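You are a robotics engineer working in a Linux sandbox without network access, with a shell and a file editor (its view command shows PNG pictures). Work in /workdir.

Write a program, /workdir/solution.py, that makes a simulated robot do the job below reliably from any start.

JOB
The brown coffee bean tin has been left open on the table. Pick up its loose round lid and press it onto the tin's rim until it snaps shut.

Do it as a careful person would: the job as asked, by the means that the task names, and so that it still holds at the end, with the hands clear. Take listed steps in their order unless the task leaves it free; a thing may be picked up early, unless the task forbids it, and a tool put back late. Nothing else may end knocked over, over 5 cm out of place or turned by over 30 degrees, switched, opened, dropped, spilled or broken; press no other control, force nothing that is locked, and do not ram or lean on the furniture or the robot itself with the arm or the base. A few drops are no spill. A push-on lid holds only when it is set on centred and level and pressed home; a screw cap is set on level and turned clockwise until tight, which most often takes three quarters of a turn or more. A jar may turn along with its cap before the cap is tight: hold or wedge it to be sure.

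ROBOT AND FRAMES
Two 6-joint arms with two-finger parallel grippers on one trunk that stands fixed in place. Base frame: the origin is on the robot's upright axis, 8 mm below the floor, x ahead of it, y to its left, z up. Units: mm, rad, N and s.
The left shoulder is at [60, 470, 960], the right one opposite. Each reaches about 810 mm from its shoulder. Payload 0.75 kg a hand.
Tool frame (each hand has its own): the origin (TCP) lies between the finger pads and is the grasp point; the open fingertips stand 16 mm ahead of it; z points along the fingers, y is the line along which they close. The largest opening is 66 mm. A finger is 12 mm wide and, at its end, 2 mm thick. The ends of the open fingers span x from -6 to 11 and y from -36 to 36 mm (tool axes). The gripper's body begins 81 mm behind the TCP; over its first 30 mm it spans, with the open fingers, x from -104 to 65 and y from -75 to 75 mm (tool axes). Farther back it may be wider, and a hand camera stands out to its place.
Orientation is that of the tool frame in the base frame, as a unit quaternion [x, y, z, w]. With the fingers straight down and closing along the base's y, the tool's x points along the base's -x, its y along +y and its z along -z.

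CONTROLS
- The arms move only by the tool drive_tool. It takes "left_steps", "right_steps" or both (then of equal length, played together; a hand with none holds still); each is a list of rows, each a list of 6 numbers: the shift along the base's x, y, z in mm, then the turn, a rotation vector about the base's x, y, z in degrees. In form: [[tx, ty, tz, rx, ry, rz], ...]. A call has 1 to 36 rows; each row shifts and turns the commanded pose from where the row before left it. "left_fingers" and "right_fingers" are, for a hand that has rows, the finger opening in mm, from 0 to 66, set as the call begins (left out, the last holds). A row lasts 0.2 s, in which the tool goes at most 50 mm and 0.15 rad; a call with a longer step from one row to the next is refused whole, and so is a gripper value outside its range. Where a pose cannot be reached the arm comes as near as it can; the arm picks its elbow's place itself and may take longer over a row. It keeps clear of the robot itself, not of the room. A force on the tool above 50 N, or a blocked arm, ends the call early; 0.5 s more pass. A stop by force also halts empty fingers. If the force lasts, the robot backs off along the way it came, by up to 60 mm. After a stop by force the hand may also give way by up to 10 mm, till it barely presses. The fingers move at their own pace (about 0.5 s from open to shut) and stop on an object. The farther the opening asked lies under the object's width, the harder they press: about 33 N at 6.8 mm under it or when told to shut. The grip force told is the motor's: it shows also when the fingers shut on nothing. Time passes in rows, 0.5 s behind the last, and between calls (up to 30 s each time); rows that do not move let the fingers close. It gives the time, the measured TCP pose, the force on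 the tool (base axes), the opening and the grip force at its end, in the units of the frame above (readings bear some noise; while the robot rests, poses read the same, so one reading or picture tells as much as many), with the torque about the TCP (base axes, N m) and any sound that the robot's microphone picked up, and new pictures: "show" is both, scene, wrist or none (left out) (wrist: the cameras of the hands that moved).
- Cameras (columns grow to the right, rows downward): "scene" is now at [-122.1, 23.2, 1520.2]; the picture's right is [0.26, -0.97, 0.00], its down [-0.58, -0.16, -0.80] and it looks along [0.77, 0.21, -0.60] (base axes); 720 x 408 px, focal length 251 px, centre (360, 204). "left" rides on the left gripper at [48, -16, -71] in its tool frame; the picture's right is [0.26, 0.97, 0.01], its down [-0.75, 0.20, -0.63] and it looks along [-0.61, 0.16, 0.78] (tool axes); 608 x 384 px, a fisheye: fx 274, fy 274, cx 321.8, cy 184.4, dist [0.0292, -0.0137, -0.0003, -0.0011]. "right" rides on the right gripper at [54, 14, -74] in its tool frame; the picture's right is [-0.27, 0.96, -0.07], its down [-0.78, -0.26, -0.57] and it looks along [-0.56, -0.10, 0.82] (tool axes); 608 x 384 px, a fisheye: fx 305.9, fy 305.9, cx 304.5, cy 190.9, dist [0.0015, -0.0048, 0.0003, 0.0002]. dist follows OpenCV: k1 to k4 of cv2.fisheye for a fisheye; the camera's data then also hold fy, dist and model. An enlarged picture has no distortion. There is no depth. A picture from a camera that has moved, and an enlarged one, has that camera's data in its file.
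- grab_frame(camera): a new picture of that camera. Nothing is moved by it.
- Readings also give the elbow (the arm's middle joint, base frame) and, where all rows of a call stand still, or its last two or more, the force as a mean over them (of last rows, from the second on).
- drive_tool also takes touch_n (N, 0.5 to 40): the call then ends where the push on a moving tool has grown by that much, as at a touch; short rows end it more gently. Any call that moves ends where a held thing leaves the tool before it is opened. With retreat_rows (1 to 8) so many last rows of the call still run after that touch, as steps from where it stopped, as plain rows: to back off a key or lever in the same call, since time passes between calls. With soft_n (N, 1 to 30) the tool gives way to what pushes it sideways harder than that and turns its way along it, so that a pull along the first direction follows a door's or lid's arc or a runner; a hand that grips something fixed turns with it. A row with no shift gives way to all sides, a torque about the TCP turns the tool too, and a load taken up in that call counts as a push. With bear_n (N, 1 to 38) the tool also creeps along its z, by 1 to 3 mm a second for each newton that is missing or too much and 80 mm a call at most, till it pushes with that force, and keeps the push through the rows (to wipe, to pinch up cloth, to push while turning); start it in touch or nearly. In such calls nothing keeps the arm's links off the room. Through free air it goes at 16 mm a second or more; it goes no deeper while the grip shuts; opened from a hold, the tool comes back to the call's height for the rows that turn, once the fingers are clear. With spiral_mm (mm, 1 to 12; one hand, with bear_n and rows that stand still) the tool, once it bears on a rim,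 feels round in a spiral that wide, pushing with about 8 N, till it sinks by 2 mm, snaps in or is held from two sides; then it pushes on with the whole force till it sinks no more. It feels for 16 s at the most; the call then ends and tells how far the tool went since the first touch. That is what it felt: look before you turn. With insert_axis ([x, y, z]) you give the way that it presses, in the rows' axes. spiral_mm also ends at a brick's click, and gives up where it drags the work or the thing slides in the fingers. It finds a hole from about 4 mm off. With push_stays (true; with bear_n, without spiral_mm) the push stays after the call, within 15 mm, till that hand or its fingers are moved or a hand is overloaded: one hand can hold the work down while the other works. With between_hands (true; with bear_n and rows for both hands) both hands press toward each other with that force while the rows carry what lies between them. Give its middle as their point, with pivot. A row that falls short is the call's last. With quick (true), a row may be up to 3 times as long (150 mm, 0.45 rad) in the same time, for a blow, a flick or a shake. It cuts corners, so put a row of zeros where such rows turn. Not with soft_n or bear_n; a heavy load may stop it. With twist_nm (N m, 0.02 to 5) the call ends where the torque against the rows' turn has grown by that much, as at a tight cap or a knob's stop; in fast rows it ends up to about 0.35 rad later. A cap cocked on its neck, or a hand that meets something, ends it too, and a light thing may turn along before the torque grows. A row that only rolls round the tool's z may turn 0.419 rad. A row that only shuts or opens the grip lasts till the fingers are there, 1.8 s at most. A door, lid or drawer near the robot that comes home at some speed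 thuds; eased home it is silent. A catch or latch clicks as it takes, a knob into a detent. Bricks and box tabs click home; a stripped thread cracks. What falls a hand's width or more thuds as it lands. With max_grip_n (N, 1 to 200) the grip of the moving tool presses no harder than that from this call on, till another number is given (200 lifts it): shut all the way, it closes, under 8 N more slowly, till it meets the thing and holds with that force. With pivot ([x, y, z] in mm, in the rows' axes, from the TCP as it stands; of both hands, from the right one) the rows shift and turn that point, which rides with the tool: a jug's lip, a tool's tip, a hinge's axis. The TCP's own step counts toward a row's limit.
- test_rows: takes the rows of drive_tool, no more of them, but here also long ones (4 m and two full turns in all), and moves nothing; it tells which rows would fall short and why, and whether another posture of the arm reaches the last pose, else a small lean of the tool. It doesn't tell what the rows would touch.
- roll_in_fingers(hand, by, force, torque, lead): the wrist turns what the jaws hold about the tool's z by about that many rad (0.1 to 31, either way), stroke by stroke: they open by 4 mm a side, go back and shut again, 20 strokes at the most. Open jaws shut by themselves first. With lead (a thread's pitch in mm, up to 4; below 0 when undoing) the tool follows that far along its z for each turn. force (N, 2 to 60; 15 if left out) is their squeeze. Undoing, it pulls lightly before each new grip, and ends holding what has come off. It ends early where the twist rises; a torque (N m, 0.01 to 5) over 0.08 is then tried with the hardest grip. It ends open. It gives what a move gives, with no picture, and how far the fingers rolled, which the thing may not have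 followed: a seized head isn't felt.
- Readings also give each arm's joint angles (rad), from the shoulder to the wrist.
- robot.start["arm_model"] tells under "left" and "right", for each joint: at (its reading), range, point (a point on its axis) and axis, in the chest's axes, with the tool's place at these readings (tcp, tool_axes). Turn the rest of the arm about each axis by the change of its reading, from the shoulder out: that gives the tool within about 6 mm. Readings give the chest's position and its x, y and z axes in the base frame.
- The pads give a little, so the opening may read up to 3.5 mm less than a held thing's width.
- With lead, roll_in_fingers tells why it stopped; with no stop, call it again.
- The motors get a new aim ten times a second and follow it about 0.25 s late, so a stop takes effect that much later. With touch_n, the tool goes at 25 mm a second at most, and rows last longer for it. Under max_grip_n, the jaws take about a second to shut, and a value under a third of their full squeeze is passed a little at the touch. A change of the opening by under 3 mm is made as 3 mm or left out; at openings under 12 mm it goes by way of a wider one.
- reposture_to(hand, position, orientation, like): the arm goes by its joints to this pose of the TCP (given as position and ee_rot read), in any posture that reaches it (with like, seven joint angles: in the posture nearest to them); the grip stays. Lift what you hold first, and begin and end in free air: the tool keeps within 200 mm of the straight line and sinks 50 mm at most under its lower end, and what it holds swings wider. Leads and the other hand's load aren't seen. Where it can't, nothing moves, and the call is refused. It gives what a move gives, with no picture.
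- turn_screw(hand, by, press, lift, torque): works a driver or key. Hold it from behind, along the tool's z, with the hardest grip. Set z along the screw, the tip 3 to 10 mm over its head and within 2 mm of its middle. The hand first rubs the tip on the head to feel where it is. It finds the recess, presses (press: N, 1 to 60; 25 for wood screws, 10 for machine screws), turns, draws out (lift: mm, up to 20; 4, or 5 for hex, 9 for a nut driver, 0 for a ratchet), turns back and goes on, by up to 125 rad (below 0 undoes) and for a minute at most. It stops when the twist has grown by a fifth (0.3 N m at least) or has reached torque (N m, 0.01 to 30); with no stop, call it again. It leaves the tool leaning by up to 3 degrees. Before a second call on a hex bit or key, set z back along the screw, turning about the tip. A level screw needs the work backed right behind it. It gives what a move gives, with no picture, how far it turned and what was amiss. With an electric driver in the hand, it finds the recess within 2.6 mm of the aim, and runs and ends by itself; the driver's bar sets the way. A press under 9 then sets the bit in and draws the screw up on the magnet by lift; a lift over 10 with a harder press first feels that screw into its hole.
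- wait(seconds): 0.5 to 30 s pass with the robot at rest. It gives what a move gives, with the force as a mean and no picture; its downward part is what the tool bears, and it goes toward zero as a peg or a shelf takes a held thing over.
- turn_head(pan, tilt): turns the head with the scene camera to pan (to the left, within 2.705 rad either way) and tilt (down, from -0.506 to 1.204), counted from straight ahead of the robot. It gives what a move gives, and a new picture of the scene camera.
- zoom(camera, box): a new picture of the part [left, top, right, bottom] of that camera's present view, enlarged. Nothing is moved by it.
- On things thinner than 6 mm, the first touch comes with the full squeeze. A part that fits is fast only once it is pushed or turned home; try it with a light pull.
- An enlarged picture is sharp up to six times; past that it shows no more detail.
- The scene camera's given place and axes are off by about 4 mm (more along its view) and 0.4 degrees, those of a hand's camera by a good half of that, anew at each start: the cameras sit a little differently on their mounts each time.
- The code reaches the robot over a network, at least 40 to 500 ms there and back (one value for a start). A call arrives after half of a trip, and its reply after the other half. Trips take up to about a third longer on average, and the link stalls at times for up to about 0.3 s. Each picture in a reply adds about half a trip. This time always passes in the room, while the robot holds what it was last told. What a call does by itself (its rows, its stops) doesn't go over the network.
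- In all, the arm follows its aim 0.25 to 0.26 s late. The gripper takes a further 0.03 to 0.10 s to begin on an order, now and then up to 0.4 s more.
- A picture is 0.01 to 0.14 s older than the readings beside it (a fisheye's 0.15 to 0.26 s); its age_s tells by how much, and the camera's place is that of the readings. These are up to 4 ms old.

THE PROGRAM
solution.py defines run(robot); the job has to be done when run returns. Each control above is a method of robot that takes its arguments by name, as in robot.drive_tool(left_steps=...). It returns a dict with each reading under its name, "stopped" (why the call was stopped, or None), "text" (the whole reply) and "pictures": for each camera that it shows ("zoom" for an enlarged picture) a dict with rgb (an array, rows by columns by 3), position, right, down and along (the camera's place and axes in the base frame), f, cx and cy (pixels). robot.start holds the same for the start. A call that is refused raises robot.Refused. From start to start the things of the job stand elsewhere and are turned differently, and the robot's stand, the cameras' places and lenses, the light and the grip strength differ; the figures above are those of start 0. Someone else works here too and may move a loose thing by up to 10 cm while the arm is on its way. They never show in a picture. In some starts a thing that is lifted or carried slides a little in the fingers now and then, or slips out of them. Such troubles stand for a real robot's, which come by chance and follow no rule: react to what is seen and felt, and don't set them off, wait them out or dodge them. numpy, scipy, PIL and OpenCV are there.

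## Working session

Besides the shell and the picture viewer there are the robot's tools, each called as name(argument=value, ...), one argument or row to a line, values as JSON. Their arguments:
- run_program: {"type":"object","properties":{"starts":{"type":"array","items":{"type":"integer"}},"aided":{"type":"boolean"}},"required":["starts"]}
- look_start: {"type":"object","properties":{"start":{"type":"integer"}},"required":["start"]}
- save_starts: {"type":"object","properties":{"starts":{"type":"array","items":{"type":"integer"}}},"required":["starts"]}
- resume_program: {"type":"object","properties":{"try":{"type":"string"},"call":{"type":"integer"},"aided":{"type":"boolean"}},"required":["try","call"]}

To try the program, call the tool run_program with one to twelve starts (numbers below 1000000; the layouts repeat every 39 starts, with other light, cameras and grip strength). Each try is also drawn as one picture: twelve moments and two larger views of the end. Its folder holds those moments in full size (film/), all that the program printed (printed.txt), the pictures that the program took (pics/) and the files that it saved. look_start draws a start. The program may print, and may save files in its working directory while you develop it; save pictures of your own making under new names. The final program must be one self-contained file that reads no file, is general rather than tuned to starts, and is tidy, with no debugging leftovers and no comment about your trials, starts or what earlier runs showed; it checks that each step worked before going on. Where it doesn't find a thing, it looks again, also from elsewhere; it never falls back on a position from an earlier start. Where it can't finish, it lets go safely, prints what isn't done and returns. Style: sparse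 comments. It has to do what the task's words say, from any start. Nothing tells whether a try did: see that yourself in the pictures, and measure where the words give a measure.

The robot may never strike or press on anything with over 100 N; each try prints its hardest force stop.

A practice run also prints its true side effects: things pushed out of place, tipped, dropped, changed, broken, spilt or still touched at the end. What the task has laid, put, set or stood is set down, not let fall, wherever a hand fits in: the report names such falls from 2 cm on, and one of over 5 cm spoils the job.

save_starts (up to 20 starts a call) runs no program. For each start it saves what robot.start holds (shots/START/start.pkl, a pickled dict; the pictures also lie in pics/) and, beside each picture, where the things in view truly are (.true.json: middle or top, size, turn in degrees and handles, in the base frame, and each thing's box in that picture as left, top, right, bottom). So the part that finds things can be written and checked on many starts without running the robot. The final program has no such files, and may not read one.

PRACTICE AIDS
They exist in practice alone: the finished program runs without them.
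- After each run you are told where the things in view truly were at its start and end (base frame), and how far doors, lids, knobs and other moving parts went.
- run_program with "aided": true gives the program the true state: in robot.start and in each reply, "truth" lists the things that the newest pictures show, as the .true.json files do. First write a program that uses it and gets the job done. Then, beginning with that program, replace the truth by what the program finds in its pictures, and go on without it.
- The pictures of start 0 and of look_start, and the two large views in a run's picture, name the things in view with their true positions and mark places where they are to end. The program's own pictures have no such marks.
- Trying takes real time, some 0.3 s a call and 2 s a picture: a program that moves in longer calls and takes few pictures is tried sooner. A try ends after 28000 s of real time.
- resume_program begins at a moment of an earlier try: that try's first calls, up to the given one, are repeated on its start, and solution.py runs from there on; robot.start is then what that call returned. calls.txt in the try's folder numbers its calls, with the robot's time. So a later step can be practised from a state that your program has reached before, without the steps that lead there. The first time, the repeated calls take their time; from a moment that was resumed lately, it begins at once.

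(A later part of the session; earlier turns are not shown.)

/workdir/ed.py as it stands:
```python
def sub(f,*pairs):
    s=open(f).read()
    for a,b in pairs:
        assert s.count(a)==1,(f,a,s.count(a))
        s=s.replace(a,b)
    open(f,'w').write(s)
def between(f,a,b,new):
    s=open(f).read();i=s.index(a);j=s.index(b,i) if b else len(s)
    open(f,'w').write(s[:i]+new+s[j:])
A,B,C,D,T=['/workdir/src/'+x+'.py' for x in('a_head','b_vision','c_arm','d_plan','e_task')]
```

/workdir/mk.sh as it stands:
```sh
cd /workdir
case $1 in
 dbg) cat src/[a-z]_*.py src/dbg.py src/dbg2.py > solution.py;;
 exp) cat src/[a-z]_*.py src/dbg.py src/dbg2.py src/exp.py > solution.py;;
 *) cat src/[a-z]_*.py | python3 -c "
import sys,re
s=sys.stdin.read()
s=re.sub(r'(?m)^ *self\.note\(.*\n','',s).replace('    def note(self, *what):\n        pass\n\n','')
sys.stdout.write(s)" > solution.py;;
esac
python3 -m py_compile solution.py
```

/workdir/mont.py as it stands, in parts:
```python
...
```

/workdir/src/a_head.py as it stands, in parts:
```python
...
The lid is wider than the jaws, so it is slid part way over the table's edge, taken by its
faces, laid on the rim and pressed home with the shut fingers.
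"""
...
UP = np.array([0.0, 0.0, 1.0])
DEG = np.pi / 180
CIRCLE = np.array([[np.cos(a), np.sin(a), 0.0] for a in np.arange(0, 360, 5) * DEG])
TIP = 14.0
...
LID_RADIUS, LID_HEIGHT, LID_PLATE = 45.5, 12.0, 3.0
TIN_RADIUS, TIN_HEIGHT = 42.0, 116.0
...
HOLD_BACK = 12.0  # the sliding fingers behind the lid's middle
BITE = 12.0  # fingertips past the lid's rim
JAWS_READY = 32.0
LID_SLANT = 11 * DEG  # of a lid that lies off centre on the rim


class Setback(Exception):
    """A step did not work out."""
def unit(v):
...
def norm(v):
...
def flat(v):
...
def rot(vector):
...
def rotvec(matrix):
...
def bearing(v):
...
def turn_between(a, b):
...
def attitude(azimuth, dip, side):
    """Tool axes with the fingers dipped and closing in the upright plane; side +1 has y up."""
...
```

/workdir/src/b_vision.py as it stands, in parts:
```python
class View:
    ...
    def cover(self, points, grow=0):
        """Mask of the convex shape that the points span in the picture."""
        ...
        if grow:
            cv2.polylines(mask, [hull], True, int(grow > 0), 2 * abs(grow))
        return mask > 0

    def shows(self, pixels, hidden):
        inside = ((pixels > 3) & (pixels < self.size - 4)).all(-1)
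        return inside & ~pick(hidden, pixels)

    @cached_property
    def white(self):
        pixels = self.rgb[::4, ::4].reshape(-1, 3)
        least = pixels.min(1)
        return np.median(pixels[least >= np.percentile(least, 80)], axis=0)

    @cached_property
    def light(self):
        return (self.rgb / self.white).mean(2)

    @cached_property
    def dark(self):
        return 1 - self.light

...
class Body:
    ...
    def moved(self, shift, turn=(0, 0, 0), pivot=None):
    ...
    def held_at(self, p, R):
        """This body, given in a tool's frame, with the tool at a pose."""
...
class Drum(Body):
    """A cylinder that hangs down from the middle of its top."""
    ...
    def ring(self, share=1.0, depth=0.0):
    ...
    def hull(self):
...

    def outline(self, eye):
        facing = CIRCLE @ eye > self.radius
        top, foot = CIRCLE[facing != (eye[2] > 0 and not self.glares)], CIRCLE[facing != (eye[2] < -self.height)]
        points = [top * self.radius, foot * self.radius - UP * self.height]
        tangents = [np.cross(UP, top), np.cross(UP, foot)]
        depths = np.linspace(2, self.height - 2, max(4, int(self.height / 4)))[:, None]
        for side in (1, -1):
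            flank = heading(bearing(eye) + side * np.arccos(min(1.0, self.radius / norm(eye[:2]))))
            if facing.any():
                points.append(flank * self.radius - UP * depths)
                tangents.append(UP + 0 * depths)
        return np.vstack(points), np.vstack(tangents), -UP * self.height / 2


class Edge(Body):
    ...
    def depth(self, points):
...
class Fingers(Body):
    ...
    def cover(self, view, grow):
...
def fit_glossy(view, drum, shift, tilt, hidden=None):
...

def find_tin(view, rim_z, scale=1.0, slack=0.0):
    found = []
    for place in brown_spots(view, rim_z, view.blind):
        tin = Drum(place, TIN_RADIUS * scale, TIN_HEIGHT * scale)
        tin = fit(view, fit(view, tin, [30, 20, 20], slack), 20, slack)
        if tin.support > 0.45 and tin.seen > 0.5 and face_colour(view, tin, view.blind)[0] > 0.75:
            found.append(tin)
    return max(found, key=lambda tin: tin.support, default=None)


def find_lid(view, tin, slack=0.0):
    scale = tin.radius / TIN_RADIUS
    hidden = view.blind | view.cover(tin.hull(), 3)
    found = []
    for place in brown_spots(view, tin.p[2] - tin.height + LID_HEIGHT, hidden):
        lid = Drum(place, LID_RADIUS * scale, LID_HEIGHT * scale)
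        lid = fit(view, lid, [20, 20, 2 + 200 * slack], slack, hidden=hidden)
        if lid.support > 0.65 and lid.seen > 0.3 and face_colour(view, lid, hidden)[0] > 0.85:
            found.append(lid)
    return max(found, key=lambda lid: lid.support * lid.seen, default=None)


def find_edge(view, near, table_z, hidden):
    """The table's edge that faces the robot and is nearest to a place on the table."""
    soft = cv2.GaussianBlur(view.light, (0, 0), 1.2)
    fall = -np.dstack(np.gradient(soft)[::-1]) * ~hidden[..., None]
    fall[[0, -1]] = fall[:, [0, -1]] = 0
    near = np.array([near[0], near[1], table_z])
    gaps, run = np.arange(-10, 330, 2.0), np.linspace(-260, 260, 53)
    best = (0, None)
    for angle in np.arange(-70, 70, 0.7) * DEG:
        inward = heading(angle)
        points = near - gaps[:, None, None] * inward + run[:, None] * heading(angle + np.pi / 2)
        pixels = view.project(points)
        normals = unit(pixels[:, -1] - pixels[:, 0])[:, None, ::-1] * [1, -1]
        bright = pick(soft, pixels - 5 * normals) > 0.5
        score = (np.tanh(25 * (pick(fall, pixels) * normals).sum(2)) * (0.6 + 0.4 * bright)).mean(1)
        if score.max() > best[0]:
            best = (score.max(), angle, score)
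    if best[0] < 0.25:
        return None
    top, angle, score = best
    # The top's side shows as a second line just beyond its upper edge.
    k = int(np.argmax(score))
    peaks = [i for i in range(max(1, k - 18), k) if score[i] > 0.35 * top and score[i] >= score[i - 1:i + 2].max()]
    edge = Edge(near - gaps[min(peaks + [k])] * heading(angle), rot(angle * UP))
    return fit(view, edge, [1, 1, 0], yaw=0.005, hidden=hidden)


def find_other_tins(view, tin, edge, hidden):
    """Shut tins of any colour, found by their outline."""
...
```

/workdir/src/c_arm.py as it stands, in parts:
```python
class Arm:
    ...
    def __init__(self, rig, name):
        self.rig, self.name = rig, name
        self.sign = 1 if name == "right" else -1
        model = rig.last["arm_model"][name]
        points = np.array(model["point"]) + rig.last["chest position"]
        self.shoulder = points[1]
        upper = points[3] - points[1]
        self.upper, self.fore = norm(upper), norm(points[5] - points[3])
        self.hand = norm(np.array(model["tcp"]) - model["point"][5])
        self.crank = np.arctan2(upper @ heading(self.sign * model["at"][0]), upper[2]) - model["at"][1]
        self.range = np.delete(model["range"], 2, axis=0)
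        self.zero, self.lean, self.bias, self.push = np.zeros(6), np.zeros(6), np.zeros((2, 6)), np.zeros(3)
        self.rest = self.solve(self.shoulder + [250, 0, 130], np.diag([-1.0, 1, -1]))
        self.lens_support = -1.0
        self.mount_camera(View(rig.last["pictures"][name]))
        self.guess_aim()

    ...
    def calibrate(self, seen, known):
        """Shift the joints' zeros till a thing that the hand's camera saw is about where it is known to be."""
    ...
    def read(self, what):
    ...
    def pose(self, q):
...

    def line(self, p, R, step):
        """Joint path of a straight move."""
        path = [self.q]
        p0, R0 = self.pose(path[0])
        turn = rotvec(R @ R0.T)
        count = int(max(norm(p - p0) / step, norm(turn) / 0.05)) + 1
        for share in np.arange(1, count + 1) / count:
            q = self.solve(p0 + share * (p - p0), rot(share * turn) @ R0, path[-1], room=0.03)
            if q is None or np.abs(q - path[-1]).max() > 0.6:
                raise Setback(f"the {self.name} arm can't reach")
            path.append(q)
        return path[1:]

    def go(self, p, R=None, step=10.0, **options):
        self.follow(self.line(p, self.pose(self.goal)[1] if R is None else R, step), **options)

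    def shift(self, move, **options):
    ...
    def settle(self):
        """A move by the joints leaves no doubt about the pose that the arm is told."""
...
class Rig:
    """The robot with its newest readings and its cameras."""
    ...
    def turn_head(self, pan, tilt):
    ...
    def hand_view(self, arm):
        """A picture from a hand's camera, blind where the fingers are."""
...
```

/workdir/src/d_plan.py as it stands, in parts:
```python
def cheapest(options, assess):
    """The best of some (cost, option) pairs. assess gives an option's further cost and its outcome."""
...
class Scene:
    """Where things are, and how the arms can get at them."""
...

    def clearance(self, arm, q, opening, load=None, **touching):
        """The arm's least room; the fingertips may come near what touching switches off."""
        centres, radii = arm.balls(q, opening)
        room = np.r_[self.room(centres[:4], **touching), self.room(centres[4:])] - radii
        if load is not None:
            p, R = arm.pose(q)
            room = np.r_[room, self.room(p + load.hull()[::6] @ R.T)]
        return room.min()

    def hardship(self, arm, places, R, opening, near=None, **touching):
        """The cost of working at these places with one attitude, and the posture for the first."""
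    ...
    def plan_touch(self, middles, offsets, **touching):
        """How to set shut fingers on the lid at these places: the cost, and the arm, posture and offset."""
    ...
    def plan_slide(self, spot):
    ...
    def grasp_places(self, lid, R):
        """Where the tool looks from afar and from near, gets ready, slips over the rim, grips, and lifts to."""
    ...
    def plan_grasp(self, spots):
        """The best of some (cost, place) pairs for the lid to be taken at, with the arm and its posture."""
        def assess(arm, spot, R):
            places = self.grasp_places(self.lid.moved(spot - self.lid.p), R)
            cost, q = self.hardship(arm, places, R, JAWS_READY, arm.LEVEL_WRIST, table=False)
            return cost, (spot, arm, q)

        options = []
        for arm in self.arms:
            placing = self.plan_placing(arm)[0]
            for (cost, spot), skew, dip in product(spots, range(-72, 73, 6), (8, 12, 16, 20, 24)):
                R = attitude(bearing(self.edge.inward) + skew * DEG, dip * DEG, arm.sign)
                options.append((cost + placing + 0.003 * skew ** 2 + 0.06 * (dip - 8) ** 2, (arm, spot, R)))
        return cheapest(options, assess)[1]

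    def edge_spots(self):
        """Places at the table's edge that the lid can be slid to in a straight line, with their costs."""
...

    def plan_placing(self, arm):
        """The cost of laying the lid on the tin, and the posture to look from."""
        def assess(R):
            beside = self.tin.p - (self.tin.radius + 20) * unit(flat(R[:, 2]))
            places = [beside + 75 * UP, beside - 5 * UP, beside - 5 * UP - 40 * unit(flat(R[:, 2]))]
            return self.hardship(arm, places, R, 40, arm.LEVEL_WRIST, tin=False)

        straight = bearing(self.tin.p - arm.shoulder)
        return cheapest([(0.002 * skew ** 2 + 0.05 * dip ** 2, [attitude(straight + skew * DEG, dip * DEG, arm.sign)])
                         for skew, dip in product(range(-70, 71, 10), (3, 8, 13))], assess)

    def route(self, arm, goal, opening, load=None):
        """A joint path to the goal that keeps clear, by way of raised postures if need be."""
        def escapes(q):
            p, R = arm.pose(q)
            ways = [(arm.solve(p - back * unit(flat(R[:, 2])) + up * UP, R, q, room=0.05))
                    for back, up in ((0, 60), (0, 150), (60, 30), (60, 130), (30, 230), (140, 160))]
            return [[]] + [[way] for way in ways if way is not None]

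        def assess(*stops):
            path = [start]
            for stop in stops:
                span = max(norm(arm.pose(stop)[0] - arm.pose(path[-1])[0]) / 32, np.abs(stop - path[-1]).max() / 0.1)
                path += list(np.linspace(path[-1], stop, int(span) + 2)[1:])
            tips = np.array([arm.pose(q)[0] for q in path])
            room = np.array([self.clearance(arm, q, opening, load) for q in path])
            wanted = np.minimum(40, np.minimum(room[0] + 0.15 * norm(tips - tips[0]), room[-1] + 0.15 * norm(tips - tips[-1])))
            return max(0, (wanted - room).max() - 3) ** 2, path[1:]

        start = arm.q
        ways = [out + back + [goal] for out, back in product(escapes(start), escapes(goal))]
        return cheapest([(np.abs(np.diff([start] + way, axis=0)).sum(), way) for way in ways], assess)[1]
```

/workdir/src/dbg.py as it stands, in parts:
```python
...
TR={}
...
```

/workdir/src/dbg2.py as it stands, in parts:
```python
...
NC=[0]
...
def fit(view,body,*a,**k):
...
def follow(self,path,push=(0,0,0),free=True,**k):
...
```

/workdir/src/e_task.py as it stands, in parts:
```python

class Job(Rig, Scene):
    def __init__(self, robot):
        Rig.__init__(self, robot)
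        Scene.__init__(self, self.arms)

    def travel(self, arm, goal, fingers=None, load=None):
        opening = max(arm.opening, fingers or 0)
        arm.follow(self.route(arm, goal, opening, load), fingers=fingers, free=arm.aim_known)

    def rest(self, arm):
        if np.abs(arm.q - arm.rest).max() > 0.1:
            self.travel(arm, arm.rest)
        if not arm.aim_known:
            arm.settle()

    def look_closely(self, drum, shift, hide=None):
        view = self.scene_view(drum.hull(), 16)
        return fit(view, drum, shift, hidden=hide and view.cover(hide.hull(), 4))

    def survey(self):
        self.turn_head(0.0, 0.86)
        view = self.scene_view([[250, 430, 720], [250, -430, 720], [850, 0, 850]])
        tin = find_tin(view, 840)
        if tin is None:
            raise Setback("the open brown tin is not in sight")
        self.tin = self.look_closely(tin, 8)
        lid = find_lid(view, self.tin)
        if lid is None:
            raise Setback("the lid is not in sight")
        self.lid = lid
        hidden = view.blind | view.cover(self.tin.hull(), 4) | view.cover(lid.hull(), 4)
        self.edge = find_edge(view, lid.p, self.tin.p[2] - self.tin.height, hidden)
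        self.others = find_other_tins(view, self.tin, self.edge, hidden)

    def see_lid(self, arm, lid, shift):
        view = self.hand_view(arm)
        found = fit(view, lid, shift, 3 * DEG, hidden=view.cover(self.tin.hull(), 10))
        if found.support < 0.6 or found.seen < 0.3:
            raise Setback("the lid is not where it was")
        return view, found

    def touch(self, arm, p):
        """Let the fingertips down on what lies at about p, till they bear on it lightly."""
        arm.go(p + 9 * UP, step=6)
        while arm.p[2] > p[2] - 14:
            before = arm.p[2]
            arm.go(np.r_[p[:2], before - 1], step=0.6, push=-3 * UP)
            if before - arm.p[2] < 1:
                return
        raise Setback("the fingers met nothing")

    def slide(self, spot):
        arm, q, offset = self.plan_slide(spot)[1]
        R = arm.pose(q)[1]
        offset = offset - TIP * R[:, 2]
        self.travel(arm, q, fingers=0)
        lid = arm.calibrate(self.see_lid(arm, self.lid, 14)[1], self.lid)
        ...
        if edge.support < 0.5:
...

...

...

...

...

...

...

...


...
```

```bash
cd /workdir && cat > e2.py <<'E'
from ed import *
sub(A,("LID_SLANT = 11 * DEG  # of a lid that lies off centre on the rim\n","NOSE, NOSE_RADIUS = np.array([2.5, 0.0, 10.0]), 6.0  # the shut fingertips as a ball, in the tool's frame\n"),
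("BITE = 12.0","BITE = 11.0"),
("faces, laid on the rim and pressed home with the shut fingers.","faces, laid on the rim, pushed onto its seat and pressed home with the shut fingers."))
sub(B,("""    @cached_property
    def white(self):""","""    @cached_property
    def all_rays(self):
        return self.rays(np.dstack(np.meshgrid(*map(np.arange, self.size))))

    @cached_property
    def white(self):"""),
("""    def outline(self, eye):
        facing =""","""    def cover(self, view, margin):
        \"\"\"Mask of the drum in the picture, grown by a margin in mm.\"\"\"
        eye, rays = (view.p - self.p) @ self.R, view.all_rays @ self.R + 1e-9
        ends = (np.array([margin, -self.height - margin]) - eye[2]) / rays[..., 2:]
        nearest = np.clip(-(rays[..., :2] @ eye[:2]) / norm(rays[..., :2]) ** 2, ends.min(2), ends.max(2))
        return (nearest > 0) & (norm(eye[:2] + nearest[..., None] * rays[..., :2]) < self.radius + margin)

    def outline(self, eye):
        facing ="""),
("def find_tin(view, rim_z, scale=1.0, slack=0.0):","def find_tin(view, rim_z):"),
("Drum(place, TIN_RADIUS * scale, TIN_HEIGHT * scale)","Drum(place, TIN_RADIUS, TIN_HEIGHT)"),
("fit(view, fit(view, tin, [30, 20, 20], slack), 20, slack)","fit(view, fit(view, tin, [30, 20, 20]), 20)"),
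("""    scale = tin.radius / TIN_RADIUS
    hidden = view.blind | view.cover(tin.hull(), 3)
""","""    hidden = view.blind | tin.cover(view, 4)
"""),
("Drum(place, LID_RADIUS * scale, LID_HEIGHT * scale)","Drum(place, LID_RADIUS, LID_HEIGHT)"),
("def find_edge(view","""def fit_tin_body(view, tin, shift, tilt=0.0):
    \"\"\"Fit the tin by the part that no lid on it can hide.\"\"\"
    return fit(view, tin, shift, tilt, hidden=Drum(tin.p + 16 * UP, tin.radius + 16, 24).cover(view, 0))


def lid_on(tin, offset):
    \"\"\"The lid as it rests on the rim: off centre, it slopes down to the side where it juts out.\"\"\"
    gaps = (0, 2, 5, 15, 30)
    R = rot(np.interp(norm(offset), gaps, (0, 7, 9.5, 12, 18)) * DEG * np.cross(UP, unit(offset))) @ tin.R
    middle = tin.p + offset + np.interp(norm(offset), gaps, (-2, 1, 2, 2.5, 0.5)) * UP
    return Drum(middle + LID_HEIGHT / 2 * R[:, 2], LID_RADIUS, LID_HEIGHT, R)


def find_lid_on_tin(view, tin):
    hidden = Drum(tin.p - 12 * UP, tin.radius, tin.height - 12).cover(view, 1)
    offsets = np.vstack([0 * UP, 4 * CIRCLE[::18], 18 * CIRCLE[::12]])
    found = [fit_glossy(view, lid_on(tin, offset), [4, 4, 2], 2 * DEG, hidden) for offset in offsets]
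    return max(found, key=lambda lid: lid.support * lid.seen ** 0.5)


def find_edge(view"""))
sub(C,("""        self.lens_support = -1.0
""","""        self.load = None
        self.lens_support = -1.0
"""),
("""    def line(self, p, R, step):
        \"\"\"Joint path of a straight move.\"\"\"
        path = [self.q]
""","""    def line(self, q, p, R, step):
        \"\"\"Joint path of a straight move.\"\"\"
        path = [q]
"""),
("""    def go(self, p, R=None, step=10.0, **options):
        self.follow(self.line(p, self.pose(self.goal)[1] if R is None else R, step), **options)
""","""    def go(self, places, R=None, step=10.0, **options):
        path = [self.q]
        for p in np.atleast_2d(places):
            path += self.line(path[-1], p, self.pose(self.goal)[1] if R is None else R, step)
        self.follow(path[1:], **options)
"""))
sub(D,("def clearance(self, arm, q, opening, load=None, **touching):","def clearance(self, arm, q, opening, **touching):"),
("""        if load is not None:
            p, R = arm.pose(q)
            room = np.r_[room, self.room(p + load.hull()[::6] @ R.T)]
""","""        if arm.load and not touching:
            room = np.r_[room, self.room(arm.load.held_at(*arm.pose(q)).hull()[::6])]
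"""),
("placing = self.plan_placing(arm)[0]","placing = self.plan_at_tin(arm, arm.sign)[0]"),
("def route(self, arm, goal, opening, load=None):","def route(self, arm, goal, opening):"),
("self.clearance(arm, q, opening, load) for q in path","self.clearance(arm, q, opening) for q in path"))
between(D,"    def plan_placing(","    def route(",'''    def plan_at_tin(self, arm, side, push=None):
        """The cost of working at the tin's rim with level fingers, and the arm with its posture to look from."""
        def assess(R):
            ahead = unit(flat(R[:, 2]))
            beside = self.tin.p - (self.tin.radius + 20) * ahead
            places = [beside + 85 * UP, beside - 5 * UP, beside - 12 * UP - 35 * ahead]
            if push is not None:
                places.append(self.tin.p - 70 * push - 8 * UP - R @ NOSE)
            cost, q = self.hardship(arm, places, R, 40, arm.LEVEL_WRIST, tin=False)
            return cost + (0 if push is None else 40 * (1 - ahead @ push) ** 2), (arm, q)

        straight = bearing(self.tin.p - arm.shoulder)
        return cheapest([(0.002 * skew ** 2 + 0.05 * dip ** 2, [attitude(straight + skew * DEG, dip * DEG, side)])
                         for skew, dip in product(range(-80, 81, 10), (3, 8, 13, 18))], assess)

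''')
open(T,'w').write('''

class Job(Rig, Scene):
    def __init__(self, robot):
        Rig.__init__(self, robot)
        Scene.__init__(self, self.arms)
        self.nudges = 0

    def travel(self, arm, goal, fingers=None):
        opening = max(arm.opening, fingers or 0)
        arm.follow(self.route(arm, goal, opening), fingers=fingers, free=arm.aim_known)

    def rest(self, arm):
        if np.abs(arm.q - arm.zero - arm.rest).max() > 0.1:
            self.travel(arm, arm.rest + arm.zero)
        if not arm.aim_known:
            arm.settle()
        arm.zero, arm.goal = np.zeros(6), arm.goal - arm.zero

    def look_closely(self, drum, shift, hide=None):
        view = self.scene_view(drum.hull(), 16)
        return fit(view, drum, shift, hidden=hide and hide.cover(view, 3))

    def survey(self):
        self.turn_head(0.0, 0.86)
        view = self.scene_view([[250, 430, 720], [250, -430, 720], [850, 0, 850]])
        tin = find_tin(view, 840)
        if tin is None:
            raise Setback("the open brown tin is not in sight")
        self.tin = self.look_closely(tin, 8)
        lid = find_lid(view, self.tin)
        if lid is None:
            raise Setback("the lid is not in sight")
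        self.lid = lid
        hidden = view.blind | self.tin.cover(view, 6) | lid.cover(view, 6)
        self.edge = find_edge(view, lid.p, self.tin.p[2] - self.tin.height, hidden)
        self.others = find_other_tins(view, self.tin, self.edge, hidden)

    def see_lid(self, arm, lid, shift):
        view = self.hand_view(arm)
        found = fit(view, lid, shift, 3 * DEG, hidden=self.tin.cover(view, 5))
        if found.support < 0.6 or found.seen < 0.25:
            raise Setback("the lid is not where it was")
        return view, found

    def touch(self, arm, p):
        """Let the fingertips down on what lies at about p, till they bear on it lightly."""
        arm.go(p + 9 * UP, step=6)
        while arm.p[2] > p[2] - 14:
            before = arm.p[2]
            arm.go(np.r_[p[:2], before - 1], step=0.6, push=-3 * UP)
            if before - arm.p[2] < 1:
                return
        raise Setback("the fingers met nothing")

    def slide(self, spot):
        arm, q, offset = self.plan_slide(spot)[1]
        R = arm.pose(q)[1]
        offset = offset - TIP * R[:, 2]
        self.travel(arm, q, fingers=0)
        lid = arm.calibrate(self.see_lid(arm, self.lid, 14)[1], self.lid)
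        self.note("high", arm, lid.p - self.lid.p, lid.axis / DEG, arm.zero / DEG)
        arm.go(lid.p + offset + 40 * UP, R)
        view, lid = self.see_lid(arm, lid, 4)
        edge = self.edge.moved(lid.p - self.lid.p).moved(0, turn_between(UP, lid.axis), lid.p)
        edge = fit(view, edge, [8, 8, 0], yaw=2 * DEG, hidden=lid.cover(view, 3))
        if edge.support < 0.5:
            raise Setback("the table's edge is not in sight")
        move = flat(spot - self.lid.p) - (edge.depth(lid.p) - self.edge.depth(self.lid.p)) * self.edge.inward
        self.note("slide", arm, edge.depth(lid.p), self.edge.depth(self.lid.p), edge.support, lid.p - self.lid.p, lid.axis / DEG)
        self.touch(arm, lid.p + offset)
        self.note("touch", arm, arm.p - offset - lid.p)
        end = arm.p + move
        arm.go(arm.p, push=-5 * UP)
        arm.go(end, step=4, push=2 * unit(move) - 5 * UP)
        arm.go(arm.p + 8 * UP, step=3, free=False)
        arm.shift(32 * UP)
        view, lid = self.see_lid(arm, lid.moved(move), 6)
        self.note("after", arm, edge.depth(lid.p))
        self.rest(arm)
        self.lid = self.look_closely(self.lid.moved(move), [8, 8, 1], self.tin)
        self.edge = self.edge.moved((self.edge.depth(self.lid.p) - edge.depth(lid.p)) * self.edge.inward)

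    def pick(self):
        _, arm, q = self.plan_grasp([(0, self.lid.p)])
        R = arm.pose(q)[1]
        self.travel(arm, q, fingers=JAWS_READY)
        lid = arm.calibrate(self.see_lid(arm, self.lid, 14)[1], self.lid)
        arm.go(self.grasp_places(lid, R)[1], R)
        lid = arm.calibrate(self.see_lid(arm, lid, 4)[1], self.lid)
        self.note("near", arm, lid.p - self.lid.p, lid.axis / DEG, arm.zero / DEG)
        ready, around, grip, lifted = self.grasp_places(lid, R)[2:]
        arm.go(ready, R, step=6)
        arm.go(around, step=5)
        arm.go(grip, step=5)
        arm.grip(0, 3)
        self.note("gripped", arm)
        arm.go(lifted, step=6)
        self.check_hold(arm)
        side = np.sign(R[2, 1])
        level = attitude(bearing(R[:, 2]), 0, side)
        load = Drum(flat(lid.p - around) @ level + [0, side * 6, 0], lid.radius, lid.height, level.T)
        droop = side * np.clip(11 - arm.opening, 0, 3) * 4 * DEG
        arm.load = load.moved(0, [droop, 0, 0], np.array([0, 0, TIP - BITE / 2]))
        self.note("guess", arm, arm.load.p, arm.load.axis / DEG)
        return arm

    def check_hold(self, arm):
        if arm.opening < 5:
            arm.load = None
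            raise Setback("the lid is not in the fingers")

    def lay_place(self, R, load, tin):
        """Where the tool holds the lid just over the rim, with the lower finger outside the tin."""
        lid = load.held_at(np.zeros(3), R)
        corners = np.array([[-4, 0, 16], [9, 0, 16]]) @ R.T
        inward = unit(flat(lid.p - corners.mean(0)))
        p = tin.p - flat(corners.mean(0)) - (tin.radius + 4 + np.ptp(corners @ inward) / 2) * inward
        skirt = p + lid.ring(1, lid.height) - tin.p
        return p + (3 - skirt[norm(flat(skirt)) > tin.radius - 4, 2].min()) * UP

    def lay(self, arm):
        q = self.plan_at_tin(arm, arm.sign)[1][1]
        R = arm.pose(q)[1]
        self.travel(arm, q)
        tin = self.tin
        for shift, height in ((14, 18), (3, 0)):
            self.check_hold(arm)
            view = self.hand_view(arm)
            lid = arm.load.held_at(arm.p, arm.R)
            tin = fit(view, tin, shift, 3 * DEG, hidden=lid.cover(view, 5))
            found = fit_glossy(view, lid, 3, 3 * DEG, tin.cover(view, 2))
            load = (found if found.support > 0.5 else lid).moved(-arm.p, rotvec(arm.R.T), arm.p)
            self.note("tin", arm, tin.p - self.tin.p, tin.axis / DEG, tin.support, load.p, load.axis / DEG, found.support)
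            tin = arm.calibrate(tin, self.tin)
            arm.go(self.lay_place(R, load, tin) + height * UP, R, step=6)
        self.note("over", arm)
        arm.grip(16)
        arm.go(np.r_[arm.p[:2], tin.p[2] + 2], step=3, fingers=50)
        self.note("open", arm)
        back = arm.p - 30 * unit(flat(R[:, 2]))
        arm.go(back, step=5)
        arm.go(back + 33 * UP, fingers=0)
        self.nudge(arm, tin)

    def nudge(self, arm, tin):
        """Push the lid's low side toward the tin till the lid drops over the rim."""
        self.scene_view(self.tin.hull(), 16)
        view = self.hand_view(arm)
        tin = fit_tin_body(view, tin, 3, DEG)
        lid = find_lid_on_tin(view, tin)
        self.note("askew", arm, tin.p - self.tin.p, tin.support, lid.p - tin.p, lid.axis / DEG, lid.support)
        out = unit(flat(lid.p - tin.p + 40 * (lid.axis - tin.axis)))
        reach = NOSE_RADIUS * out - arm.R @ NOSE
        skirt = lid.p + lid.radius * unit(out - (out @ lid.axis) * lid.axis) - 7.5 * lid.axis
        ready = skirt + reach + 9 * out
        home = tin.p + (lid.radius - 2.5) * out - 5 * UP + reach
        arm.go([np.r_[ready[:2], arm.p[2]], ready], step=8)
        self.note("ready", arm)
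        arm.go([skirt + reach, home], step=2.5)
        self.hand_view(arm)
        self.note("pushed", arm)
        arm.go([home + 15 * out, home + 25 * out + 40 * UP], step=7)
        view = self.hand_view(arm)
        tin = fit_tin_body(view, tin, 3, DEG)
        lid = find_lid_on_tin(view, tin)
        self.note("off", arm, tin.p - self.tin.p, tin.support, lid.p - tin.p, lid.axis / DEG, lid.support)

    def press(self):
        for arm in self.arms:
            self.rest(arm)
        view = self.scene_view(self.tin.hull(), 16)
        self.tin = fit_tin_body(view, self.tin, [8, 8, 0])
        lid = find_lid_on_tin(view, self.tin)
        self.note("head", None, self.tin.p, self.tin.support, lid.p - self.tin.p, lid.axis / DEG, lid.support)
        arm, q, _ = self.plan_touch([self.tin.p + 8 * UP], [0 * UP], tin=False)[1]
        R = arm.pose(q)[1]
        self.travel(arm, q, fingers=0)
        known = lid_on(self.tin, 0 * UP)
        lid = fit(self.hand_view(arm), known, 12, 4 * DEG)
        self.note("top", arm, lid.p - known.p, lid.axis / DEG, lid.support)
        arm.go(lid.p - TIP * R[:, 2] + 35 * UP, R)
        lid = fit(self.hand_view(arm), lid, 4, 4 * DEG)
        self.note("top", arm, lid.p - known.p, lid.axis / DEG, lid.support)
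        p = lid.p - TIP * R[:, 2] - 2 * R[:, 0]
        self.touch(arm, p)
        for force in (6, 9, 12, 15, 18, 22, 26, 30):
            arm.go(np.r_[p[:2], arm.p[2]], push=-force * UP)
            if any("snap" in sound for sound in self.sounds):
                break
        self.note("pressed", arm, force, arm.p - p)
        for share in (0.6, 0.2):
            arm.go(np.r_[p[:2], arm.p[2]], push=-share * force * UP)
        arm.go(arm.p + 10 * UP, step=3, free=False)
        self.rest(arm)
        self.scene_view(self.tin.hull(), 8)
        self.note("end")

    def note(self, *what):
        pass

    def run(self):
        for arm in self.arms:
            self.rest(arm)
        self.survey()
        self.slide(self.plan_grasp(self.edge_spots())[0])
        self.lay(self.pick())
        self.press()


def run(robot):
    Job(robot).run()
''')
s=open('src/dbg2.py').read()
s+='''
def _dump(v,tag,*more):
    pickle.dump((dict(p=v.p,R=v.R,f=v.f,c=v.c,dist=v.dist,size=v.size,blind=np.packbits(v.blind),rgb=cv2.imencode('.png',v.rgb.round().astype('u1'))[1]),dict(TR),[m and (m.p,m.R) for m in more]),open('%s%03d.pkl'%(tag,NC[0]),'wb'))
_flot=find_lid_on_tin
def find_lid_on_tin(view,tin,*a,**k):
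    _dump(view,'on',tin)
    return _flot(view,tin,*a,**k)
_sv=Rig.scene_view
def scene_view(self,*a,**k):
    v=_sv(self,*a,**k);_dump(v,'head',self.tin,self.lid,self.edge);return v
Rig.scene_view=scene_view
'''
open('src/dbg2.py','w').write(s)
E
python3 e2.py && sh mk.sh dbg
```

```text
(no output)
```

run_program(
  starts=[0,15,21,13],
  aided=true,
)

```text
start 0: the program crashed; ended at 114 s after 56 calls; force stops 0; side effects: the hand isn't clear of kenya tin/cap; picture: runs/021_start0/film.png
truly, at the start (base frame, mm): kenya bean tin middle [528.0, -124.0, 786.0], turned -10.0 degrees; lid middle [517.0, 74.0, 734.0], turned -26.0 degrees; lid middle [656.0, 231.0, 841.0], turned -133.0 degrees; brazil bean tin middle [656.0, 231.0, 786.0], turned -133.0 degrees
truly, at the end (base frame, mm): kenya bean tin middle [536.0, -118.0, 786.0], turned -11.0 degrees; lid middle [495.0, -142.0, 801.0], turned -60.0 degrees; table wiping cloth middle [674.0, -411.0, 728.0], its own corners [[540.0, -326.0, 729.0], [587.0, -539.0, 729.0], [802.0, -493.0, 729.0], [755.0, -280.0, 729.0]], 100% lying open; lid middle [656.0, 231.0, 841.0], turned -133.0 degrees; brazil bean tin middle [656.0, 231.0, 786.0], turned -133.0 degrees; lid middle [908.0, -260.0, 812.0], turned -134.0 degrees; onion jar middle [908.0, -260.0, 772.0], turned -134.0 degrees; cutlery tub middle [939.0, -80.0, 767.0], turned -64.0 degrees; curry spoon middle [972.0, -64.0, 735.0], turned 116.0 degrees
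Traceback (most recent call last):
  File "solution.py", line 1074, in run
    Job(robot).run()
    ~~~~~~~~~~~~~~^^
  File "solution.py", line 1070, in run
    self.press()
    ~~~~~~~~~~^^
  File "solution.py", line 1048, in press
    self.touch(arm, p)
    ~~~~~~~~~~^^^^^^^^
  File "solution.py", line 916, in touch
    raise Setback("the fingers met nothing")
<run_path>.Setback: the fingers met nothing

start 15: the program crashed; ended at 115 s after 56 calls; force stops 0; side effects: kenya tin tipped; kenya tin was pushed out of place; kenya tin/cap is still touched; picture: runs/021_start15/film.png
truly, at the start (base frame, mm): kenya bean tin middle [455.0, 48.0, 780.0], turned 138.0 degrees; lid middle [557.0, 87.0, 728.0], turned -167.0 degrees; table wiping cloth middle [252.0, -316.0, 722.0], its own corners [[239.0, -157.0, 723.0], [96.0, -322.0, 723.0], [262.0, -467.0, 723.0], [405.0, -302.0, 723.0]], 100% lying open
truly, at the end (base frame, mm): kenya bean tin middle [333.0, -72.0, 763.0], turned 130.0 degrees; lid middle [432.0, 86.0, 797.0], turned -131.0 degrees; lid middle [760.0, 155.0, 835.0], turned -92.0 degrees; brazil bean tin middle [760.0, 155.0, 780.0], turned -92.0 degrees; lid middle [557.0, -489.0, 806.0], turned -105.0 degrees; table wiping cloth middle [252.0, -316.0, 722.0], its own corners [[239.0, -157.0, 723.0], [96.0, -322.0, 723.0], [262.0, -467.0, 723.0], [405.0, -302.0, 723.0]], 100% lying open; onion jar middle [557.0, -489.0, 766.0], turned -105.0 degrees; spray bottle trigger middle [700.0, -593.0, 947.0], turned to -0.0 degrees (shut 0.0, open 20.0)
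truly, parts that move: spray bottle trigger turns from 0 (shut) to 20 (open) degrees: -0 at the start, -0 to -0 on the way, -0 at the end
Traceback (most recent call last):
  File "solution.py", line 1074, in run
    Job(robot).run()
    ~~~~~~~~~~~~~~^^
  File "solution.py", line 1070, in run
    self.press()
    ~~~~~~~~~~^^
  File "solution.py", line 1048, in press
    self.touch(arm, p)
    ~~~~~~~~~~^^^^^^^^
  File "solution.py", line 916, in touch
    raise Setback("the fingers met nothing")
<run_path>.Setback: the fingers met nothing

start 21: the program ran to its end; ended at 120 s after 63 calls; force stops 0; side effects: none; picture: runs/021_start21/film.png
truly, at the start (base frame, mm): kenya bean tin middle [692.0, -197.0, 781.0], turned 113.0 degrees; lid middle [544.0, 40.0, 729.0], turned -50.0 degrees; lid middle [694.0, 145.0, 837.0], turned -93.0 degrees; brazil bean tin middle [694.0, 145.0, 781.0], turned -93.0 degrees
truly, at the end (base frame, mm): kenya bean tin middle [693.0, -195.0, 781.0], turned 113.0 degrees

start 13: the program ran to its end; ended at 123 s after 66 calls; force stops 0; side effects: none; picture: runs/021_start13/film.png
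truly, at the start (base frame, mm): kenya bean tin middle [594.0, -124.0, 778.0], turned -101.0 degrees; lid middle [419.0, 139.0, 833.0], turned -21.0 degrees; brazil bean tin middle [419.0, 139.0, 778.0], turned -21.0 degrees; lid middle [477.0, -61.0, 726.0], turned 9.0 degrees
truly, at the end (base frame, mm): kenya bean tin middle [626.0, -165.0, 778.0], turned -101.0 degrees; lid middle [419.0, 139.0, 833.0], turned -21.0 degrees
```

```bash
cd /workdir && for s in 0 15 21 13; do echo == $s; tail -n +7 runs/021_start$s/log.txt | grep -v top; done;  python3 mont.py 4 400 $(for s in 0 15 21 13; do ls runs/021_start$s/fit*.jpg | tail -6 | head -4; done)
```

```text
== 0
#30 guess r p[464.5 60.6 786.8] err[-0.3 0.8 -0.3] F[-3 -4 -9] w8.8 | [-2.0 -0.1 48.6] [0.0 56.6 8.8] || lid[497, 82, 765]/34 tin[528, -124, 786]/0
#32 tin r p[476.1 -159.9 922.5] err[-1.1 -1.5 -2.7] F[2 0 8] w8.8 | [-0.5 -0.4 -4.3] [0.4 0.9 57.3] 0.89 [-2.2 -3.2 47.7] [9.3 55.9 8.7] 0.69 || lid[511, -138, 910]/24 tin[528, -124, 786]/0
#34 tin r p[472.7 -155.3 887.0] err[-2.0 -0.5 -2.5] F[-8 -7  9] w8.8 | [0.3 0.6 -2.7] [-0.0 -0.3 57.3] 0.81 [-1.2 -9.0 45.8] [2.6 53.7 19.8] 0.79 || lid[508, -133, 870]/25 tin[528, -124, 786]/0
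#35 over r p[474.5 -155.1 878.0] err[-0.9 0.6 0.9] F[-7 -7 10] w8.8 |  || lid[510, -133, 860]/25 tin[528, -123, 786]/0
#37 open r p[472.1 -153.8 839.7] err[-1.3 0.2 -1.7] F[-7 -7  9] w49.6 |  || lid[504, -138, 845]/17 tin[528, -123, 786]/0
#41 askew r p[447.9 -170.4 872.9] err[-0.1 1.3 0.2] F[  6   5 -16] w0.0 | [-0.9 1.2 1.2] 0.96 [-2.7 -3.7 7.5] [-11.2 -2.6 56.1] 0.90 || lid[504, -138, 845]/17 tin[528, -123, 786]/0
#42 ready r p[463.5 -157.2 832.0] err[-1.6 1.4 -1.2] F[-8 -4 12] w0.0 |  || lid[485, -145, 801]/89 tin[528, -123, 786]/0
#44 pushed r p[475.9 -149.5 837.8] err[0.2 0.5 0.8] F[ -4  -5 -10] w0.0 |  || lid[495, -138, 803]/87 tin[536, -118, 786]/0
#46 off r p[453.1 -162.0 876.6] err[-0.2 -0.7 -0.4] F[  8   5 -16] w0.0 | [4.6 4.2 3.4] 0.57 [-1.3 -5.1 0.2] [0.6 -1.4 57.3] 0.89 || lid[496, -142, 801]/88 tin[537, -118, 786]/0
#48 head [535.4 -115.7 840.3] 0.75 [-15.1 -2.1 5.8] [-4.5 -11.7 55.9] 0.61 || lid[496, -142, 801]/88 tin[537, -118, 786]/0
== 15
#30 guess l p[525.7 162.8 774.8] err[-0.2 -0.2 0.1] F[-3  3 -9] w8.3 | [2.0 1.6 48.9] [0.0 -56.3 10.7] || lid[545, 134, 751]/28 tin[455, 48, 780]/0
#32 tin l p[419.1 89.0 923.6] err[1.0 -0.2 -0.1] F[-7  8  7] w8.0 | [-3.7 -0.5 0.2] [0.9 -0.1 57.3] 0.77 [4.1 6.8 46.7] [2.8 -54.9 16.1] 0.88 || lid[443, 60, 906]/21 tin[455, 48, 780]/0
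#34 tin l p[420.6 92.1 889.3] err[-0.2 -1.2 -0.9] F[-8  6  9] w8.0 | [-0.8 1.3 -1.1] [-0.4 0.1 57.3] 0.71 [3.9 7.6 47.1] [2.1 -54.8 16.7] 0.91 || lid[442, 62, 871]/22 tin[455, 48, 780]/0
#35 over l p[420.7 92.8 871.1] err[-0.3 -0.2 -0.4] F[-8  6  9] w8.0 |  || lid[441, 63, 852]/21 tin[455, 48, 780]/0
#37 open l p[421.5 92.1 840.2] err[0.1 -0.7 -0.2] F[-5  6 11] w50.2 |  || lid[433, 79, 835]/25 tin[455, 48, 780]/0
#41 askew l p[401.4 113.8 873.6] err[0.4 -0.1 0.5] F[  4  -6 -14] w8.0 | [-0.9 3.7 -1.4] 0.71 [22.5 -12.4 15.4] [4.6 -8.0 56.6] 0.72 || lid[426, 88, 859]/16 tin[452, 51, 780]/0
#42 ready l p[533.8 7.6 873.2] err[7.7 -3.9 33.8] F[-8  8 22] w8.0 |  || lid[560, -17, 860]/12 tin[481, 14, 780]/1
#44 pushed l p[498.2 27.7 852.0] err[3.2 -1.1 19.1] F[ 5 -6  1] w8.0 |  || lid[524, 3, 838]/14 tin[429, 3, 793]/39
#46 off l p[513.9 14.7 868.3] err[-1.5 0.2 -4.6] F[-2  1 -9] w8.0 | [-0.9 3.7 -1.4] 0.00 [0.0 -0.0 4.0] [0.1 -0.2 57.3] 0.00 || lid[538, -9, 848]/22 tin[333, -72, 763]/90
#48 head [460.7 44.0 838.7] 0.00 [0.0 0.0 4.0] [-0.0 -0.0 57.3] 0.00 || lid[313, 482, 1052]/108 tin[333, -72, 763]/90
== 21
#31 guess r p[492.7 32.4 789.6] err[0.4 0.3 0.9] F[-3 -4 -8] w11.2 | [2.0 6.0 48.3] [0.0 57.3 0.0] || lid[533, 55, 771]/19 tin[692, -197, 781]/0
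#33 tin r p[637.6 -222.5 923.7] err[-0.1 -1.0 -3.2] F[16  8 -9] w11.2 | [0.4 -4.9 -1.4] [-0.8 0.4 57.3] 0.93 [4.3 6.7 48.3] [-0.5 57.3 -0.0] 0.69 || lid[681, -198, 920]/2 tin[692, -197, 781]/0
#35 tin r p[638.1 -226.5 870.5] err[-0.6 0.5 -1.6] F[-13  -4   9] w11.2 | [0.6 -0.5 -3.5] [-0.9 -0.3 57.3] 0.86 [0.7 5.5 48.0] [-0.5 57.3 0.9] 0.69 || lid[682, -206, 866]/3 tin[692, -197, 781]/0
#36 over r p[638.5 -221.1 854.3] err[0.4 0.1 -0.3] F[-11  -7   9] w11.2 |  || lid[682, -202, 847]/3 tin[692, -197, 781]/0
#38 open r p[638.4 -221.5 842.9] err[-0.1 -0.3 0.3] F[-13  -6   8] w50.1 |  || lid[681, -202, 843]/12 tin[692, -197, 781]/0
#42 askew r p[610.7 -233.5 877.7] err[-0.1 -0.1 1.8] F[ 12   4 -15] w0.0 | [0.8 2.0 -1.5] 0.87 [-14.8 -8.2 10.7] [-11.6 -7.7 55.6] 0.97 || lid[681, -202, 843]/12 tin[692, -197, 781]/0
#43 ready r p[623.1 -239.1 832.4] err[-0.5 0.3 -1.0] F[-11  -5  11] w0.0 |  || lid[681, -202, 843]/12 tin[692, -197, 781]/0
#45 pushed r p[646.1 -226.4 835.4] err[0.5 0.6 -0.5] F[-15  -5   9] w0.0 |  || lid[692, -197, 838]/1 tin[692, -197, 781]/0
#47 off r p[625.5 -239.5 877.8] err[1.2 0.7 1.9] F[ 13   5 -13] w0.0 | [2.8 1.3 -3.3] 0.93 [1.1 1.1 7.0] [-0.4 -0.0 57.3] 0.97 || lid[692, -197, 838]/0 tin[692, -197, 781]/0
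#49 head [694.6 -196.9 841.9] 0.74 [2.1 -0.6 2.6] [-0.1 -0.0 57.3] 0.98 || lid[692, -197, 838]/0 tin[692, -197, 781]/0
#56 ['heard: snap']
#58 pressed r p[684.0 -195.8 856.0] err[0.2 0.5 0.1] F[24 10 -1] w0.0 | 6 [0.2 0.5 -1.3] || lid[694, -195, 837]/0 tin[694, -195, 781]/0
#63 end  || lid[693, -195, 837]/0 tin[693, -195, 781]/0
== 13
#30 guess r p[417.3 -117.5 770.1] err[-1.5 -0.5 -0.3] F[-3 -4 -6] w10.7 | [2.0 5.2 48.6] [0.0 57.3 1.2] || lid[449, -82, 762]/10 tin[620, -168, 778]/0
#32 tin r p[546.4 -154.2 924.3] err[2.5 -0.3 4.9] F[-10  -5   6] w10.4 | [22.3 -48.6 4.0] [-2.0 0.5 57.3] 0.70 [1.0 5.1 49.0] [0.0 57.3 1.3] 0.82 || lid[586, -127, 920]/4 tin[620, -168, 778]/0
#34 tin r p[541.8 -156.1 868.4] err[-1.6 2.9 1.0] F[-7 -4  6] w10.4 | [-2.0 -1.6 0.2] [-0.2 -1.5 57.3] 0.56 [0.5 4.1 50.5] [-0.0 57.3 1.8] 0.95 || lid[604, -174, 865]/4 tin[620, -168, 778]/0
#35 over r p[543.8 -157.0 850.7] err[1.4 -2.4 0.6] F[-7 -6  9] w10.4 |  || lid[605, -177, 848]/4 tin[620, -168, 778]/0
#37 open r p[544.0 -154.8 836.7] err[-0.2 1.9 0.6] F[-8 -4  9] w50.4 |  || lid[604, -178, 839]/14 tin[620, -168, 778]/0
#41 askew r p[520.7 -173.9 868.8] err[1.8 -2.6 -0.9] F[  9   3 -14] w0.0 | [-3.2 5.0 -1.3] 0.58 [-11.5 -12.5 8.2] [-8.9 -10.0 55.7] 0.97 || lid[604, -178, 839]/14 tin[620, -168, 778]/0
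#42 ready r p[534.3 -175.8 823.5] err[-0.1 0.8 -0.5] F[-8 -3  9] w0.0 |  || lid[604, -178, 839]/14 tin[620, -168, 778]/0
#44 pushed r p[553.4 -161.2 826.4] err[1.6 -3.2 -2.3] F[-10  -7   7] w0.0 |  || lid[621, -167, 836]/3 tin[621, -167, 778]/0
#46 off r p[533.9 -175.5 870.8] err[-0.7 0.6 2.1] F[  6   4 -12] w0.0 | [-1.2 4.1 -1.9] 0.62 [2.3 0.6 4.1] [0.7 -0.2 57.3] 1.00 || lid[621, -167, 835]/0 tin[621, -167, 778]/0
#48 head [623.2 -162.3 834.5] 0.46 [1.1 0.0 5.0] [2.5 -0.3 57.2] 1.00 || lid[621, -167, 835]/0 tin[621, -167, 778]/0
#61 ['heard: snap']
#61 pressed r p[620.2 -172.7 855.8] err[1.9 0.6 -0.5] F[-2  0 30] w0.0 | 22 [1.9 0.6 3.0] || lid[623, -166, 833]/0 tin[623, -166, 778]/0
#66 end  || lid[626, -165, 833]/0 tin[626, -165, 778]/0
```

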